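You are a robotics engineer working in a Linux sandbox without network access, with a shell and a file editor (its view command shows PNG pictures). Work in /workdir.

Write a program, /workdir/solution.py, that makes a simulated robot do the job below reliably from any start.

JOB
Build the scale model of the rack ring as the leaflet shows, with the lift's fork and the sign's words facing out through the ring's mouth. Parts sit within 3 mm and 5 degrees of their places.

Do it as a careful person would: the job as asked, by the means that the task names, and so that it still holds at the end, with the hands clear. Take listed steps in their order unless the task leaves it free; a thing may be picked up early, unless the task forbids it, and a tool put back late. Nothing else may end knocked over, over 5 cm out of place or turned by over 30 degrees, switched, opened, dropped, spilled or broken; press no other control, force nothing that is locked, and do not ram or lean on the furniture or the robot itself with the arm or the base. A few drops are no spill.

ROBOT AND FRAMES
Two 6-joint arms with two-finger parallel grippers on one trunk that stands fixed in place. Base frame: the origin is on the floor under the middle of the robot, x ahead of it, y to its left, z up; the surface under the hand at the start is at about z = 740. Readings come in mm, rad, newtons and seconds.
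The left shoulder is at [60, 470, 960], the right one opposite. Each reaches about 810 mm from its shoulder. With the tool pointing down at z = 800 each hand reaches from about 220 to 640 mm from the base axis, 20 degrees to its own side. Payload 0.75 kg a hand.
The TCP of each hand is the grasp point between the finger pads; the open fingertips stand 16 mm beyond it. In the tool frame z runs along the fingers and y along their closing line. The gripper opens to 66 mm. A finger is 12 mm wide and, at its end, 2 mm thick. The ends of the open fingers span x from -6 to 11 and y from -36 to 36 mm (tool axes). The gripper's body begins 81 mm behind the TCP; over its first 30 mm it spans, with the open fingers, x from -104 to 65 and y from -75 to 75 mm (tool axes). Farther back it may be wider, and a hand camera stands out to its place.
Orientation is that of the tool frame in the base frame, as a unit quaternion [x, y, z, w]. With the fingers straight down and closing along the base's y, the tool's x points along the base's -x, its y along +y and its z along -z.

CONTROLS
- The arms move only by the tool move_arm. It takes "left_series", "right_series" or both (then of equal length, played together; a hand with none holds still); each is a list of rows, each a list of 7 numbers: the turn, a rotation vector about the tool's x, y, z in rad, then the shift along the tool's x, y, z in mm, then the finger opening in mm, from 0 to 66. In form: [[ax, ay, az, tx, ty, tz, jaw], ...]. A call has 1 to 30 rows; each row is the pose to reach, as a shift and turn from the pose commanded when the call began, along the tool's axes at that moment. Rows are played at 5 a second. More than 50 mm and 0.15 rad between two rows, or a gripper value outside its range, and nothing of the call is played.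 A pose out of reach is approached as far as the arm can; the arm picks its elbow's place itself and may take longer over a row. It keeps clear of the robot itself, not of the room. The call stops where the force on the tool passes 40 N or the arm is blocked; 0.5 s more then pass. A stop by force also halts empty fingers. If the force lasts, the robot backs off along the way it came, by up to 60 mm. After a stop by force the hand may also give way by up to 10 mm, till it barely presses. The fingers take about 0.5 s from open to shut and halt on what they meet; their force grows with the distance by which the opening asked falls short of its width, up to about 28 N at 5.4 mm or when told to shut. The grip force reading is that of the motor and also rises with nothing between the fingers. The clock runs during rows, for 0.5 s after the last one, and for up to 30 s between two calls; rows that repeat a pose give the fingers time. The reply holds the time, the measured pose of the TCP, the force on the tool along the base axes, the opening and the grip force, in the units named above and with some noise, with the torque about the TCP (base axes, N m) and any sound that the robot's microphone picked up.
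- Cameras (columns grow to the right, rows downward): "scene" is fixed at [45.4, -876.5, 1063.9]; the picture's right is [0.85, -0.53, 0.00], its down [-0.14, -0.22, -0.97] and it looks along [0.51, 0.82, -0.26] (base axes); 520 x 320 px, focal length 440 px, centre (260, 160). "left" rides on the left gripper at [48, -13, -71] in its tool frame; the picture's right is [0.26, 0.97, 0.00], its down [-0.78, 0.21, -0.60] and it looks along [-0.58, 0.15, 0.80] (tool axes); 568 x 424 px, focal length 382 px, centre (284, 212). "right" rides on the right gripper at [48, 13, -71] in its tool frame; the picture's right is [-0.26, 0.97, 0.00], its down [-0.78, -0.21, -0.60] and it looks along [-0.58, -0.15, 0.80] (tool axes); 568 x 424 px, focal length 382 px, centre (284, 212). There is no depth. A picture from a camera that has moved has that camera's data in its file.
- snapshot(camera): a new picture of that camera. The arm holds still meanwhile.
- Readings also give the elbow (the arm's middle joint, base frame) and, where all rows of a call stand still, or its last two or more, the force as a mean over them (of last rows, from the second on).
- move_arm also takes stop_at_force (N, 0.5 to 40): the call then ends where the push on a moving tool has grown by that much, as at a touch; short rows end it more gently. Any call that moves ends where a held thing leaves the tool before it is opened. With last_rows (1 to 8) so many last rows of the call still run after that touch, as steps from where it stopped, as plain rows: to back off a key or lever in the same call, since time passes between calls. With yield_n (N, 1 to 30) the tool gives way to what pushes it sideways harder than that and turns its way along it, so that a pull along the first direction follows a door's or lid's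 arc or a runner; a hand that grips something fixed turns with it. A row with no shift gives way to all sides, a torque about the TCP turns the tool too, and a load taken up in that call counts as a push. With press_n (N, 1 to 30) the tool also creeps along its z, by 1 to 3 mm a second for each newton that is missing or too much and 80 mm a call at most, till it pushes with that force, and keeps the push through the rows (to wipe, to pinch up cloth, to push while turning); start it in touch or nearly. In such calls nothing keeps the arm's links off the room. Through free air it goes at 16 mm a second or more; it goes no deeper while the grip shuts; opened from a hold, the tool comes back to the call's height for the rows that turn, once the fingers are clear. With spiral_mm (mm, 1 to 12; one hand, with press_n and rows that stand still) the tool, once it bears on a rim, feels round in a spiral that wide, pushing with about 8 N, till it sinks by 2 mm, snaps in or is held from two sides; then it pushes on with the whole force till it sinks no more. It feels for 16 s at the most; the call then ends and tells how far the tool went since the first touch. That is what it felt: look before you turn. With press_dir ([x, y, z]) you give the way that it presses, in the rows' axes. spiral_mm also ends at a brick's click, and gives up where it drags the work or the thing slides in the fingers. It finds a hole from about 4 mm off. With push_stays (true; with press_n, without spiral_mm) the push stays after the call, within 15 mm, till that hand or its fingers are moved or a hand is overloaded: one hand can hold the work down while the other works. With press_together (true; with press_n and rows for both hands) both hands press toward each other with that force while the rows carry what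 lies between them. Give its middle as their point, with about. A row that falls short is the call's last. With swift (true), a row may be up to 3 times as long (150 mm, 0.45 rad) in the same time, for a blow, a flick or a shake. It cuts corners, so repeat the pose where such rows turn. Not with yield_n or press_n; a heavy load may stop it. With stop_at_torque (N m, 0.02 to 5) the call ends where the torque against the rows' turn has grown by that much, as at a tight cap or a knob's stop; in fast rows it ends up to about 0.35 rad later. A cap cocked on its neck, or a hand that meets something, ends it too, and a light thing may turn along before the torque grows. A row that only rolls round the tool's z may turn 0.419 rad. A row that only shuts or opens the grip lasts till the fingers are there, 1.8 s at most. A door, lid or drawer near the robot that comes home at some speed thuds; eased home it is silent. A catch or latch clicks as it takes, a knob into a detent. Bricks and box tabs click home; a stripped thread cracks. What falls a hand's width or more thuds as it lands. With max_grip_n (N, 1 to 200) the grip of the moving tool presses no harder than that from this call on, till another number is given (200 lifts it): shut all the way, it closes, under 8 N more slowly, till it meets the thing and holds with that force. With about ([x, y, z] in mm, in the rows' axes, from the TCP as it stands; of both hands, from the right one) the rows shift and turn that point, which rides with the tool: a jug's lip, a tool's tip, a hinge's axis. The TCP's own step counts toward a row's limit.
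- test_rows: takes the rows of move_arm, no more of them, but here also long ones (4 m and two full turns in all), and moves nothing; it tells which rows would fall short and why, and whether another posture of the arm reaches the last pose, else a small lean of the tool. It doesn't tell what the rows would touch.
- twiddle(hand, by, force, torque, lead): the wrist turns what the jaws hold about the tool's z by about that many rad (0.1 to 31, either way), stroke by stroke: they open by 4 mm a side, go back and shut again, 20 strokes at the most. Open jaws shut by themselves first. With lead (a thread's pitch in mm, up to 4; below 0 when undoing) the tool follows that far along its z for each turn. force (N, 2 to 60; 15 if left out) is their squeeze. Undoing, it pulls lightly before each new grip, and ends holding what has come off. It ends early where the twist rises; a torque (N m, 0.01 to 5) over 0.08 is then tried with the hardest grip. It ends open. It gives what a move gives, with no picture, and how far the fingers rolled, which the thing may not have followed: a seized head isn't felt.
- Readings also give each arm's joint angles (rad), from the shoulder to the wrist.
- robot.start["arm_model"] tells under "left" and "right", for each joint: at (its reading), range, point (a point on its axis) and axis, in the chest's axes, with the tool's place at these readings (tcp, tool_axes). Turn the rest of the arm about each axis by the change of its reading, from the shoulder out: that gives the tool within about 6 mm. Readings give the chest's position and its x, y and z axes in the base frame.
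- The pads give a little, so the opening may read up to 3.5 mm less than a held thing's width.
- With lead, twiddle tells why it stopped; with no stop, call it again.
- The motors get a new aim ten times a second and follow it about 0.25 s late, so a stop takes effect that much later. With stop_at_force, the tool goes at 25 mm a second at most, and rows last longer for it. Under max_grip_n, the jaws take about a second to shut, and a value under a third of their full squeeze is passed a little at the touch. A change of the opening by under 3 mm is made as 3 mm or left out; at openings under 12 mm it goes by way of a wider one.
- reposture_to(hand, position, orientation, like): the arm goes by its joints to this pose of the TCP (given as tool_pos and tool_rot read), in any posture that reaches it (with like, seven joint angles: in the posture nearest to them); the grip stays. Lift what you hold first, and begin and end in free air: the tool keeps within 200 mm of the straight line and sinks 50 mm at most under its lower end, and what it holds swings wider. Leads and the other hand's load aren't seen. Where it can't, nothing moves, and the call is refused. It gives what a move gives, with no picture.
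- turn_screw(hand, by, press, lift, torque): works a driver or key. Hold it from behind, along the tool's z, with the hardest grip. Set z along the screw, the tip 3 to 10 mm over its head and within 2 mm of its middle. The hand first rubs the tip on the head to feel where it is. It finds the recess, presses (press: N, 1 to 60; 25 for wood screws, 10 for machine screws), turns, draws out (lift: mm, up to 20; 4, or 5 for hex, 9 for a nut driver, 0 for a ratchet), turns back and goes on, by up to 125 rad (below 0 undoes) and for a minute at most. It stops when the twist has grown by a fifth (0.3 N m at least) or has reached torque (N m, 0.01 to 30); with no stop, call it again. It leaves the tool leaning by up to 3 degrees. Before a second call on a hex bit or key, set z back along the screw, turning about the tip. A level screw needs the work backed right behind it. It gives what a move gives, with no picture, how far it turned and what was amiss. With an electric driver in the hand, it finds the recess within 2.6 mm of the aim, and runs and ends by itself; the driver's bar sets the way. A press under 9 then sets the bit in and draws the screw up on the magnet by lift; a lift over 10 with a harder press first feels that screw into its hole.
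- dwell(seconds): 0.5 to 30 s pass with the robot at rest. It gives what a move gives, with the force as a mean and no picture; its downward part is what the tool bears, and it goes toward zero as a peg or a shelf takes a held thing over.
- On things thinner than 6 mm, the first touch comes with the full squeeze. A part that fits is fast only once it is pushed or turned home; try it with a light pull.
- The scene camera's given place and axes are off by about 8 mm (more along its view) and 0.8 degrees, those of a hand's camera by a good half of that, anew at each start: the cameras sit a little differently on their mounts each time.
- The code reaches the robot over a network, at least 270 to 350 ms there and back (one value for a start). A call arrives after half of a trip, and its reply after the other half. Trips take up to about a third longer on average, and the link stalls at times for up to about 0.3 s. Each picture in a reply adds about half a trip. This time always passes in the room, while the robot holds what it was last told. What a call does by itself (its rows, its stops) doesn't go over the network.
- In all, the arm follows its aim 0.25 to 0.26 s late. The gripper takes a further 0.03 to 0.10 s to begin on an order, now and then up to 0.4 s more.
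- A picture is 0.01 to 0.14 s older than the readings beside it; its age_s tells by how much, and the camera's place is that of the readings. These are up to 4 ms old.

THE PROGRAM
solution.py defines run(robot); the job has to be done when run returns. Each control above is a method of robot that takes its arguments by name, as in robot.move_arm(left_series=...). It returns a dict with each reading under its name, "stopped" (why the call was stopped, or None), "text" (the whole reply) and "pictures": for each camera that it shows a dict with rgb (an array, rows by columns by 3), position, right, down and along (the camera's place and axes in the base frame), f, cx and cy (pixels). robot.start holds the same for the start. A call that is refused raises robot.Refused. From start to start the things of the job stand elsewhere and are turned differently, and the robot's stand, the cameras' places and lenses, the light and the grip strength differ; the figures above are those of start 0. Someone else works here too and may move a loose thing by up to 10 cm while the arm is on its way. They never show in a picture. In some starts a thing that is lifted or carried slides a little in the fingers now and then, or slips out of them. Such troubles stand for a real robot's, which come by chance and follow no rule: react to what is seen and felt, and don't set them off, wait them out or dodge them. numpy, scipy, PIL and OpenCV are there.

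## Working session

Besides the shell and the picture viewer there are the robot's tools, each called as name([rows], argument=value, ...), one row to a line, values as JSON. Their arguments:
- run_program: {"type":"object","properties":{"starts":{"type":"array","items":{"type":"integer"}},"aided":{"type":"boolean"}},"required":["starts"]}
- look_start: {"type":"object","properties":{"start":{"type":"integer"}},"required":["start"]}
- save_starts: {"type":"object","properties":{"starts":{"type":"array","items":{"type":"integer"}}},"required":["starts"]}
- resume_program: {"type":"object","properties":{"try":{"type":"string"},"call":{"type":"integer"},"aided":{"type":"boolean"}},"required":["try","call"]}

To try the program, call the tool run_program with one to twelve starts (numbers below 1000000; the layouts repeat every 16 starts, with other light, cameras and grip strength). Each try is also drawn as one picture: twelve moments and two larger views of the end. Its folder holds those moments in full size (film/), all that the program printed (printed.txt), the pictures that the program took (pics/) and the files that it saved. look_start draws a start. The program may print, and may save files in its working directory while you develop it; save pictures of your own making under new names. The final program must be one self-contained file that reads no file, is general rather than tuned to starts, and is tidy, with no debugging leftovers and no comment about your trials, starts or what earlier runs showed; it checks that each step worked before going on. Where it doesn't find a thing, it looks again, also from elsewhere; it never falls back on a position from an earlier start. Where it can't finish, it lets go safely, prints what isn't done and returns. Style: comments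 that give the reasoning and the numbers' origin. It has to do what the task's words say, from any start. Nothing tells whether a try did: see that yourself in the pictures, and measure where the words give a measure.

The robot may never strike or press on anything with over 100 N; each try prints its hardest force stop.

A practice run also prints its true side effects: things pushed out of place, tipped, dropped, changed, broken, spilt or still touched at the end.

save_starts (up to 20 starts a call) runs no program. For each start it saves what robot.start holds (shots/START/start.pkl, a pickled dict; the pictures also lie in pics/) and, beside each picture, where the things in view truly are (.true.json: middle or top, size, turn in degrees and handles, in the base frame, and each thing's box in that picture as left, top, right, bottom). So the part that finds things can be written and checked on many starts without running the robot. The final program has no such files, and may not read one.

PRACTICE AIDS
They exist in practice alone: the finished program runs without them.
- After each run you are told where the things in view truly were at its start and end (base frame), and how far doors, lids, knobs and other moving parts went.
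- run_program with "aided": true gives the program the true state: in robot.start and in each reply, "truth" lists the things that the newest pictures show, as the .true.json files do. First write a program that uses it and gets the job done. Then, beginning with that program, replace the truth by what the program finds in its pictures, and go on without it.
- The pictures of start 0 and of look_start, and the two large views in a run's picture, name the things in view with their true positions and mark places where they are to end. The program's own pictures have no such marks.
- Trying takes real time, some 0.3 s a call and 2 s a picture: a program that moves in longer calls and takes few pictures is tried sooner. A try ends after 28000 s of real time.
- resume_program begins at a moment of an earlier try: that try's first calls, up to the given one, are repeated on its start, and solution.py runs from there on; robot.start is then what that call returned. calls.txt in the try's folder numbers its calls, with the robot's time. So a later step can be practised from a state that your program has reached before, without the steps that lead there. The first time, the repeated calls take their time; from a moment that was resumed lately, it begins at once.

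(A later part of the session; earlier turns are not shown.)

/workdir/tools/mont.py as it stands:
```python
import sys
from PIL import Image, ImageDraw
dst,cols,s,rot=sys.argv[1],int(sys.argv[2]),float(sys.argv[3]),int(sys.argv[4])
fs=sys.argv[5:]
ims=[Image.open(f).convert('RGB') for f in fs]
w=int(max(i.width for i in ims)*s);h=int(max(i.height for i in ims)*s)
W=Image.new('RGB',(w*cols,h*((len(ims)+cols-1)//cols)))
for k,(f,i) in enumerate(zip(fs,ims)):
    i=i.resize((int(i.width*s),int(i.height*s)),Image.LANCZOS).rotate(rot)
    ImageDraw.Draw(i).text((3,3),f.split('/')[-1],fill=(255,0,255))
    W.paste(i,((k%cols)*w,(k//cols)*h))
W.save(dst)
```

run_program(starts=[9], aided=true)

```text
start 9: the program ran to its end; ended at 273 s after 137 calls; force stops 0; side effects: none; picture: runs/004_start9/film.png
truly, at the start (base frame, mm): model board middle [443.0, -12.0, 750.0], turned -90.0 degrees; red footed rack section middle [324.0, 468.0, 800.0], turned -155.0 degrees; rack section middle [269.0, 215.0, 794.0], turned 133.0 degrees; rack section middle [387.0, 261.0, 794.0], turned -93.0 degrees; rack section middle [534.0, 312.0, 794.0], turned -72.0 degrees; green footed rack section middle [573.0, -426.0, 800.0], turned 59.0 degrees; model pedestal middle [320.0, -291.0, 753.0], turned 176.0 degrees; model lift mast middle [457.0, -230.0, 788.0], turned -90.0 degrees; model lift fork middle [608.0, -295.0, 749.0], turned 145.0 degrees; model bin middle [311.0, -198.0, 748.0], turned -121.0 degrees; model tie beam middle [367.0, -445.0, 744.0], turned 71.0 degrees; model sign middle [519.0, -230.0, 760.0], turned -90.0 degrees; leaflet middle [705.0, 24.0, 873.0], turned -92.0 degrees
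truly, at the end (base frame, mm): model board middle [443.0, -12.0, 750.0], turned -90.0 degrees; red footed rack section middle [324.0, 468.0, 800.0], turned -155.0 degrees; rack section middle [269.0, 215.0, 794.0], turned 133.0 degrees; rack section middle [387.0, 261.0, 794.0], turned -93.0 degrees; rack section middle [534.0, 312.0, 794.0], turned -72.0 degrees; green footed rack section middle [573.0, -426.0, 800.0], turned 59.0 degrees; model pedestal middle [320.0, -291.0, 753.0], turned 176.0 degrees; model lift mast middle [457.0, -230.0, 788.0], turned -90.0 degrees; model lift fork middle [608.0, -295.0, 749.0], turned 145.0 degrees; model bin middle [311.0, -198.0, 748.0], turned -121.0 degrees; model tie beam middle [367.0, -445.0, 744.0], turned 71.0 degrees; model sign middle [519.0, -230.0, 760.0], turned -90.0 degrees
08, 0.88, 0.0, 0.983, -0.122, 1.339, -2.641] w 66.0 216.5
right go [ 544.5 -228.1  876.1] err [ -2.5  -0.7 -14.2] [-1.02  1.43 -0.21] None F [1.0, 0.4, -1.5] q [0.508, 0.838, 0.0, 0.925, -0.122, 1.475, -2.649] w 66.0 218.8
right go [ 470.9 -272.1  862.2] err [ 1.8 -1.9 -2.6] [-0.09  0.23 -0.32] None F [4.2, 2.4, -1.3] q [0.539, 0.255, 0.0, 2.175, -1.517, 0.222, 0.349] w 66.0 224.2
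right go [ 470.9 -272.1  802.2] err [3.7 0.5 5.6] [ 0.5  -0.64  0.01] None F [0.7, -0.3, 2.0] q [0.539, 0.408, 0.0, 2.189, -2.243, 0.276, 1.091] w 66.0 225.7
no view sign 135 30
no view sign 300 30
right go [ 359.1 -444.3  795.9] err [ 2.5  4.5 -0.1] [ 0.52 -0.13 -0.06] None F [2.6, 1.0, -2.9] q [0.225, 0.148, 0.0, 2.665, -2.4, 0.283, -0.627] w 66.0 230.1
right go [ 340.9 -440.7  789.4] err [0.6 1.1 1.7] [ 0.57 -0.4  -0.22] None F [-3.4, -1.0, 0.2] q [0.396, 0.22, 0.0, 2.442, -0.819, 0.588, 0.187] w 66.0 235.4
right go [ 367.2 -469.8  790.3] err [-0.6  4.   2.1] [ 0.48 -0.36 -0.04] None F [-3.6, 0.4, 0.1] q [-0.038, 0.25, 0.0, 2.276, 0.141, 0.616, -1.986] w 66.0 238.9
right go [ 362.4 -418.6  789.2] err [3.4 0.8 0. ] [ 0.33 -0.16 -0.51] None F [2.9, 0.8, -1.8] q [0.372, 0.206, 0.0, 2.487, -1.117, 0.354, -2.876] w 66.0 244.6
right go [ 387.9 -443.1  792.2] err [-0.2  3.5  2.4] [ 0.28 -0.31  0.82] None F [-2.4, -0.4, 1.3] q [0.169, 0.302, 0.0, 2.176, -0.201, 0.688, -2.864] w 66.0 248.2
right go [ 328.3 -484.1  783. ] err [ 3.4  5.4 -0. ] [0.79 0.01 0.48] None F [3.0, -0.6, -3.2] q [-0.377, 0.215, 0.0, 2.599, 1.349, 0.49, -2.698] w 66.0 253.4
right go [ 328.3 -484.1  843. ] err [-1.9  6.8 -2.3] [1.13 0.36 0.45] None F [-0.5, 0.6, -2.5] q [-0.382, -0.045, 0.0, 2.59, 0.934, 0.613, -2.217] w 66.0 255.6
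right go [ 327.9 -406.3  843. ] err [-0.1 -0.1  1.4] [ 0.23 -0.28  0.14] None F [-1.4, -1.6, 1.0] q [0.586, -0.002, 0.0, 2.506, -0.827, 0.702, 1.773] w 66.0 260.1
right go [ 327.9 -406.3  783. ] err [4.  2.3 4.3] [ 0.54 -0.8  -0.23] None F [0.4, 0.8, 1.5] q [0.586, 0.23, 0.0, 2.519, -1.114, 0.56, 2.131] w 66.0 261.5
right go [ 327.9 -406.3  843. ] err [-0.9 -0.6 -2.1] [-0.08  0.26 -0.02] None F [0.7, -1.1, -3.4] q [0.586, 0.014, 0.0, 2.503, -0.827, 0.702, 1.777] w 66.0 263.8
right go [ 396.2 -491.8  842.8] err [-0.9  3.8  0.7] [ 0.28 -0.21 -0.04] None F [-3.2, 0.5, 1.5] q [-0.222, 0.452, 0.0, 1.801, 0.29, 1.363, -2.517] w 66.0 270.3
right go [ 396.2 -491.8  782.8] err [3.4 2.9 3.4] [ 0.28 -0.63 -0.17] None F [1.2, 0.6, 1.6] q [-0.222, 0.585, 0.0, 1.805, 0.304, 1.223, -2.56] w 66.0 271.8
```

```bash
cd /workdir; head -50 runs/004_start9/printed.txt | cut -c1-400; ls runs/004_start9; python3 tools/mont.py view/a.png 3 1.15 0 runs/004_start9/v_*leaf*.png
```

```text
left hand would fall short: row 2 (row 2: the arm is stretched; short by 766.0 mm and 0.0 rad; no clear posture reaches the last pose from here)
left repo [ 300.  450. 1080.] err [ 1.8 -1.6 -3.5] [0.11 0.69 0.  ] None F [2.7, -0.3, 0.5] q [0.089, -0.374, 0.0, 1.894, -0.002, 1.635, 0.089] w 66.0 2.2
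clock: 2.2
left_tool_pos: [301.8, 448.4, 1076.5]
left_tool_rot: [0.0, 1.0, 0.001, -0.006]
left_contact_force: [2.7, -0.3, 0.5]
left_ft_torque: [-0.01, -0.08, 0.05]
left_width: 66.0
left_finger_force: 0.1
left_joint angles: [0.089, -0.374, 0.0, 1.894, -0.002, 1.635, 0.089]
left_elbow: [6.2, 474.9, 1261.0]
right_tool_pos: [401.4, -285.8, 1028.5]
right_tool_rot: [-0.001, 1.0, -0.005, -0.01]
right_contact_force: [-1.7, -0.7, -1.4]
right_ft_torque: [0.03, -0.05, 0.0]
right_width: 66.0
right_finger_force: 0.1
right_joint angles: [0.496, 0.113, 0.0, 1.534, 0.0, 1.517, 0.492]
right_elbow: [142.1, -426.0, 1251.1]
chest position: [-0.0, -0.0, 960.2]
chest axes: [[1.0, 0.0001, 0.0], [-0.0001, 1.0, 0.0], [0.0, 0.0, 1.0]]
right go [653.1 -10.8 985.2] err [ 1.  -1.3 -2.9] [-0.68  0.51 -0.02] None F [-7.6, -6.8, 0.0] q [0.686, 0.974, 0.0, 0.569, -0.194, 0.595, 1.997] w 66.0 5.7
right go [ 649.2 -110.8  984.7] err [  1.1   1.8 -16.5] [-0.66  1.35  0.09] None F [7.9, 5.2, -0.3] q [0.525, 0.733, 0.0, 0.986, 0.155, 0.574, 1.407] w 66.0 8.2
right go [ 608.4 -109.6  912.8] err [  0.6  -1.2 -14.9] [-0.91  1.22 -0.15] None F [6.9, 4.2, -2.0] q [0.557, 0.721, 0.0, 1.175, 0.148, 0.548, 1.21] w 66.0 10.6
right go [612.3  -9.4 913.2] err [-1.3 -0.7 -3.3] [-0.69  0.51  0.34] None F [-7.1, -5.9, 0.6] q [0.712, 0.899, 0.0, 0.878, -0.127, 0.501, 1.761] w 66.0 13.0
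no view leaf -192.0 40
no view leaf -192.0 40
no view leaf -192.0 40
right go [572.  42. 839.] err [ 0.9 -2.7 -3.4] [-0.74  0.23 -0.21] None F [-5.1, -5.5, 1.5] q [0.826, 1.037, 0.0, 0.864, -0.403, 0.407, 2.098] w 66.0 15.4
right go [566.4 -98.4 838.2] err [ -1.   -0.6 -13. ] [-0.87  0.78 -0.18] None F [4.6, 2.8, -2.5] q [0.627, 0.784, 0.0, 1.255, 0.045, 0.548, 1.134] w 66.0 18.2
right go [566.4 -98.4 958.2] err [ -2.3  -0.7 -16.9] [-1.26  1.39  0.25] None F [0.3, -0.1, -2.8] q [0.627, 0.642, 0.0, 1.101, 0.035, 0.855, 1.141] w 66.0 20.7
right go [ 323.7 -294.6  932.1] err [ 2.6  1.8 -1.7] [-0.15  0.01  0.25] None F [4.1, 1.8, 0.0] q [0.36, 0.182, 0.0, 1.874, 0.374, 1.459, 0.41] w 66.0 23.5
right go [ 323.7 -294.6  812.1] err [4.  2.9 3.7] [ 0.32 -0.64  0.43] None F [0.6, 0.8, 1.4] q [0.358, 0.41, 0.0, 1.99, 0.415, 1.129, 0.265] w 66.0 25.2
right go [ 290.6 -294.3  804.3] err [3.7 0.  0.4] [ 0.14 -0.02 -0.09] None F [3.8, 1.4, -2.7] q [0.538, 0.094, 0.0, 2.505, 0.499, 0.332, 0.265] w 66.0 28.1
right go [ 318.6 -319.8  804.8] err [0.1 1.3 1.9] [ 0.11 -0.11 -0.28] None F [-3.8, -0.5, 0.4] q [0.524, 0.124, 0.0, 2.41, 0.021, 0.445, -1.541] w 66.0 33.4
right go [ 318.6 -319.8  864.8] err [-2.  -0.  -3.4] [-0.23  0.46  0.14] None F [-0.7, 0.4, -2.1] q [0.524, -0.042, 0.0, 2.358, 0.012, 0.675, -1.539] w 66.0 35.5
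right go [ 314.4 -259.6  863. ] err [ 1.5 -2.7  1.5] [-0.04 -0.39 -0.73] None F [-2.5, -2.7, 0.8] q [1.009, 0.148, 0.0, 2.217, -0.726, 0.927, -2.555] w 66.0 39.8
right go [ 314.4 -259.6  803. ] err [4.5 1.7 4.5] [ 0.27 -0.69  0.03] None F [0.8, 0.5, 2.5] q [1.011, 0.316, 0.0, 2.239, -0.857, 0.782, -2.375] w 66.0 41.3
right go [ 314.4 -259.6  863. ] err [ 1.4 -5.1 -3.3] [-0.92 -0.33 -0.37] None F [0.1, 0.9, -2.3] q [1.011, 0.162, 0.0, 2.225, -0.742, 0.922, -2.546] w 66.0 43.5
right go [ 344.3 -289.1  867.1] err [-1.4  0.3  1. ] [-0.07 -0.33  0.71] None F [-2.9, -1.6, 0.1] q [0.637, 0.171, 0.0, 2.042, -0.134, 1.005, -2.477] w 66.0 46.2
right go [ 344.3 -289.1  807.1] err [3.2 3.  4.4] [ 0.4  -0.79  0.51] None F [1.1, 0.8, 2.2] q [0.634, 0.307, 0.0, 2.079, -0.15, 0.824, -2.445] w 66.0 47.7
right go [ 344.3 -289.1  867.1] err [-1.9 -1.6 -4. ] [-0.65  0.32  0.21] None F [0.3, 0.4, -1.7] q [0.634, 0.185, 0.0, 2.042, -0.134, 1.007, -2.47] w 66.0 50.0
right go [ 279.  -336.8  854.6] err [2.2 2.9 1.5] [ 0.08 -0.51  0.49] None F [3.0, -0.4, -1.5] q [0.14, -0.145, 0.0, 2.686, 1.136, 0.613, -1.499] w 66.0 55.0
right go [ 279.  -336.8  794.6] err [4.7 3.8 3.2] [ 0.6  -0.94  0.45] None F [0.3, 0.5, 1.7] q [0.136, 0.154, 0.0, 2.714, 1.651, 0.557, -2.112] w 66.0 56.6
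right go [ 279.  -336.8  854.6] err [-1.7  1.9 -1.8] [ 0.37 -0.02  0.02] None F [0.2, -0.1, -3.6] q [0.133, -0.141, 0.0, 2.7, 1.157, 0.613, -1.522] w 66.0 58.8
right go [ 277.9 -246.9  855.3] err [ 1.5 -2.3  1.2] [ 0.15 -0.23 -0.21] None F [-1.6, -4.3, 0.5] q [1.073, 0.26, 0.0, 2.072, -0.497, 1.162, 1.695] w 66.0 63.7
right go [ 277.9 -246.9  795.3] err [4.6 1.1 3.8] [ 0.18 -0.73 -0.22] None F [0.4, 0.1, 1.6] q [1.073, 0.415, 0.0, 2.084, -0.55, 1.014, 1.799] w 66.0 65.2
right go [ 277.9 -246.9  855.3] err [ 2.4 -3.9 -4.6] [-1.07 -0.25 -0.17] None F [-0.2, -0.1, -3.3] q [1.073, 0.283, 0.0, 2.07, -0.508, 1.161, 1.705] w 66.0 67.3
right go [ 348.1 -345.5  854.8] err [ 1.6  2.6 -0.1] [ 0.1  -0.02  0.45] None F [3.8, 0.6, -1.1] q [0.037, 0.157, 0.0, 2.288, 0.826, 0.915, 2.981] w 66.0 73.4
right go [ 348.1 -345.5  794.8] err [4.  3.7 4.6] [ 0.5  -0.59  0.47] None F [0.4, -0.5, 2.1] q [0.037, 0.335, 0.0, 2.306, 0.974, 0.792, 2.763] w 66.0 74.9
calls.txt
film
film.png
pics
printed.txt
solution.py
v_r000_leaf_-192_40.pkl
v_r000_leaf_-192_40.png
v_r001_leaf_-192_40.pkl
v_r001_leaf_-192_40.png
v_r002_leaf_-192_40.pkl
v_r002_leaf_-192_40.png
v_r003_leaf_-192_40.pkl
v_r003_leaf_-192_40.png
v_r004_leaf_-192_40.pkl
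v_r004_leaf_-192_40.png
v_r005_leaf_-192_40.pkl
v_r005_leaf_-192_40.png
v_r006_pedestal_200_88.pkl
v_r006_pedestal_200_88.png
v_r007_pedestal_180_55.pkl
v_r007_pedestal_180_55.png
v_r008_pedestal_270_55.pkl
v_r008_pedestal_270_55.png
v_r009_pedestal_90_55.pkl
v_r009_pedestal_90_55.png
v_r010_pedestal_0_60.pkl
v_r010_pedestal_0_60.png
v_r011_pedestal_225_30.pkl
v_r011_pedestal_225_30.png
v_r012_pedestal_135_30.pkl
v_r012_pedestal_135_30.png
v_r013_pedestal_300_30.pkl
v_r013_pedestal_300_30.png
v_r014_bin_200_88.pkl
v_r014_bin_200_88.png
v_r015_bin_180_55.pkl
v_r015_bin_180_55.png
v_r016_bin_270_55.pkl
v_r016_bin_270_55.png
v_r017_bin_90_55.pkl
v_r017_bin_90_55.png
v_r018_bin_0_60.pkl
v_r018_bin_0_60.png
v_r019_fork_180_55.pkl
v_r019_fork_180_55.png
v_r020_fork_90_55.pkl
v_r020_fork_90_55.png
v_r021_mast_200_88.pkl
v_r021_mast_200_88.png
v_r022_mast_180_55.pkl
v_r022_mast_180_55.png
v_r023_mast_270_55.pkl
v_r023_mast_270_55.png
v_r024_mast_90_55.pkl
v_r024_mast_90_55.png
v_r025_mast_0_60.pkl
v_r025_mast_0_60.png
v_r026_mast_225_30.pkl
v_r026_mast_225_30.png
v_r027_mast_135_30.pkl
v_r027_mast_135_30.png
v_r028_mast_300_30.pkl
v_r028_mast_300_30.png
v_r029_sign_200_88.pkl
v_r029_sign_200_88.png
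v_r030_sign_180_55.pkl
v_r030_sign_180_55.png
v_r031_sign_270_55.pkl
v_r031_sign_270_55.png
v_r032_sign_90_55.pkl
v_r032_sign_90_55.png
v_r033_sign_0_60.pkl
v_r033_sign_0_60.png
v_r034_sign_225_30.pkl
v_r034_sign_225_30.png
v_r035_beam_200_88.pkl
v_r035_beam_200_88.png
v_r036_beam_180_55.pkl
v_r036_beam_180_55.png
v_r037_beam_270_55.pkl
v_r037_beam_270_55.png
v_r038_beam_90_55.pkl
v_r038_beam_90_55.png
v_r039_beam_0_60.pkl
v_r039_beam_0_60.png
v_r040_beam_225_30.pkl
v_r040_beam_225_30.png
v_r041_beam_135_30.pkl
v_r041_beam_135_30.png
v_r042_beam_300_30.pkl
v_r042_beam_300_30.png
```

View /workdir/view/a.png

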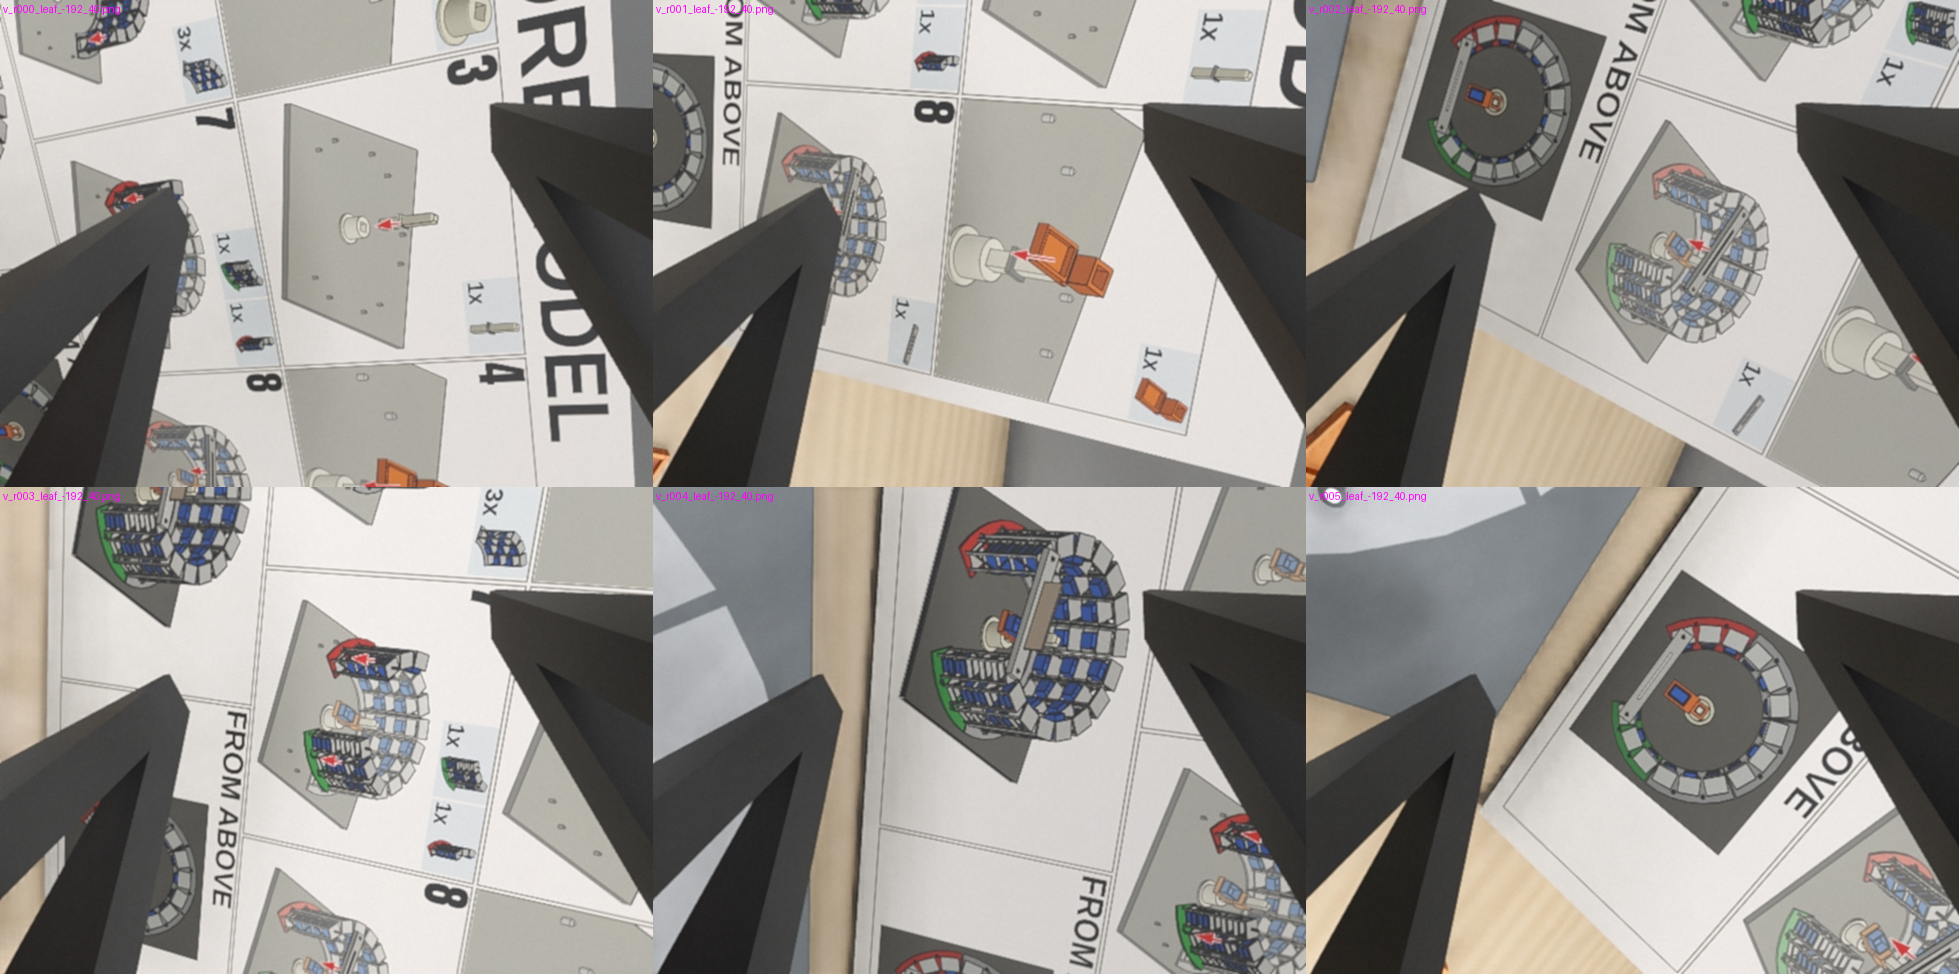

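```bash
cd /workdir; cat > tools/crops.py <<'E'
import sys,pickle,numpy as np,cv2
dst,cols,half,s=sys.argv[1],int(sys.argv[2]),int(sys.argv[3]),float(sys.argv[4])
ims=[]
for f in sys.argv[5:]:
    d=pickle.load(open(f,'rb')); rgb=np.asarray(d['rgb'],np.uint8)
    ang=np.degrees(np.arctan2(d['right'][2],-d['down'][2]))
    n=int(2*half*s)
    M=cv2.getRotationMatrix2D((284,185),ang,s); M[:,2]+=np.array([n/2-284,n/2-185])
    im=cv2.warpAffine(rgb,M,(n,n),flags=cv2.INTER_CUBIC)
    cv2.putText(im,f.split('/')[-1][2:-4],(3,14),0,0.5,(255,0,255),1); ims.append(im)
while len(ims)%cols: ims.append(ims[0]*0)
cv2.imwrite(dst,np.vstack([np.hstack(ims[i:i+cols]) for i in range(0,len(ims),cols)])[...,::-1])
E
python3 tools/crops.py view/a.png 4 95 2.5 runs/004_start9/v_*pedestal*.pkl; python3 tools/crops.py view/b.png 4 110 2.2 runs/004_start9/v_*bin*.pkl runs/004_start9/v_*fork*.pkl;  python3 tools/crops.py view/c.png 4 150 1.65 runs/004_start9/v_*mast*.pkl; python3 tools/crops.py view/d.png 3 150 2 runs/004_start9/v_*sign*.pkl; python3 tools/crops.py view/e.png 4 200 1.25 runs/004_start9/v_*beam*.pkl
```

```text
(no output)
```

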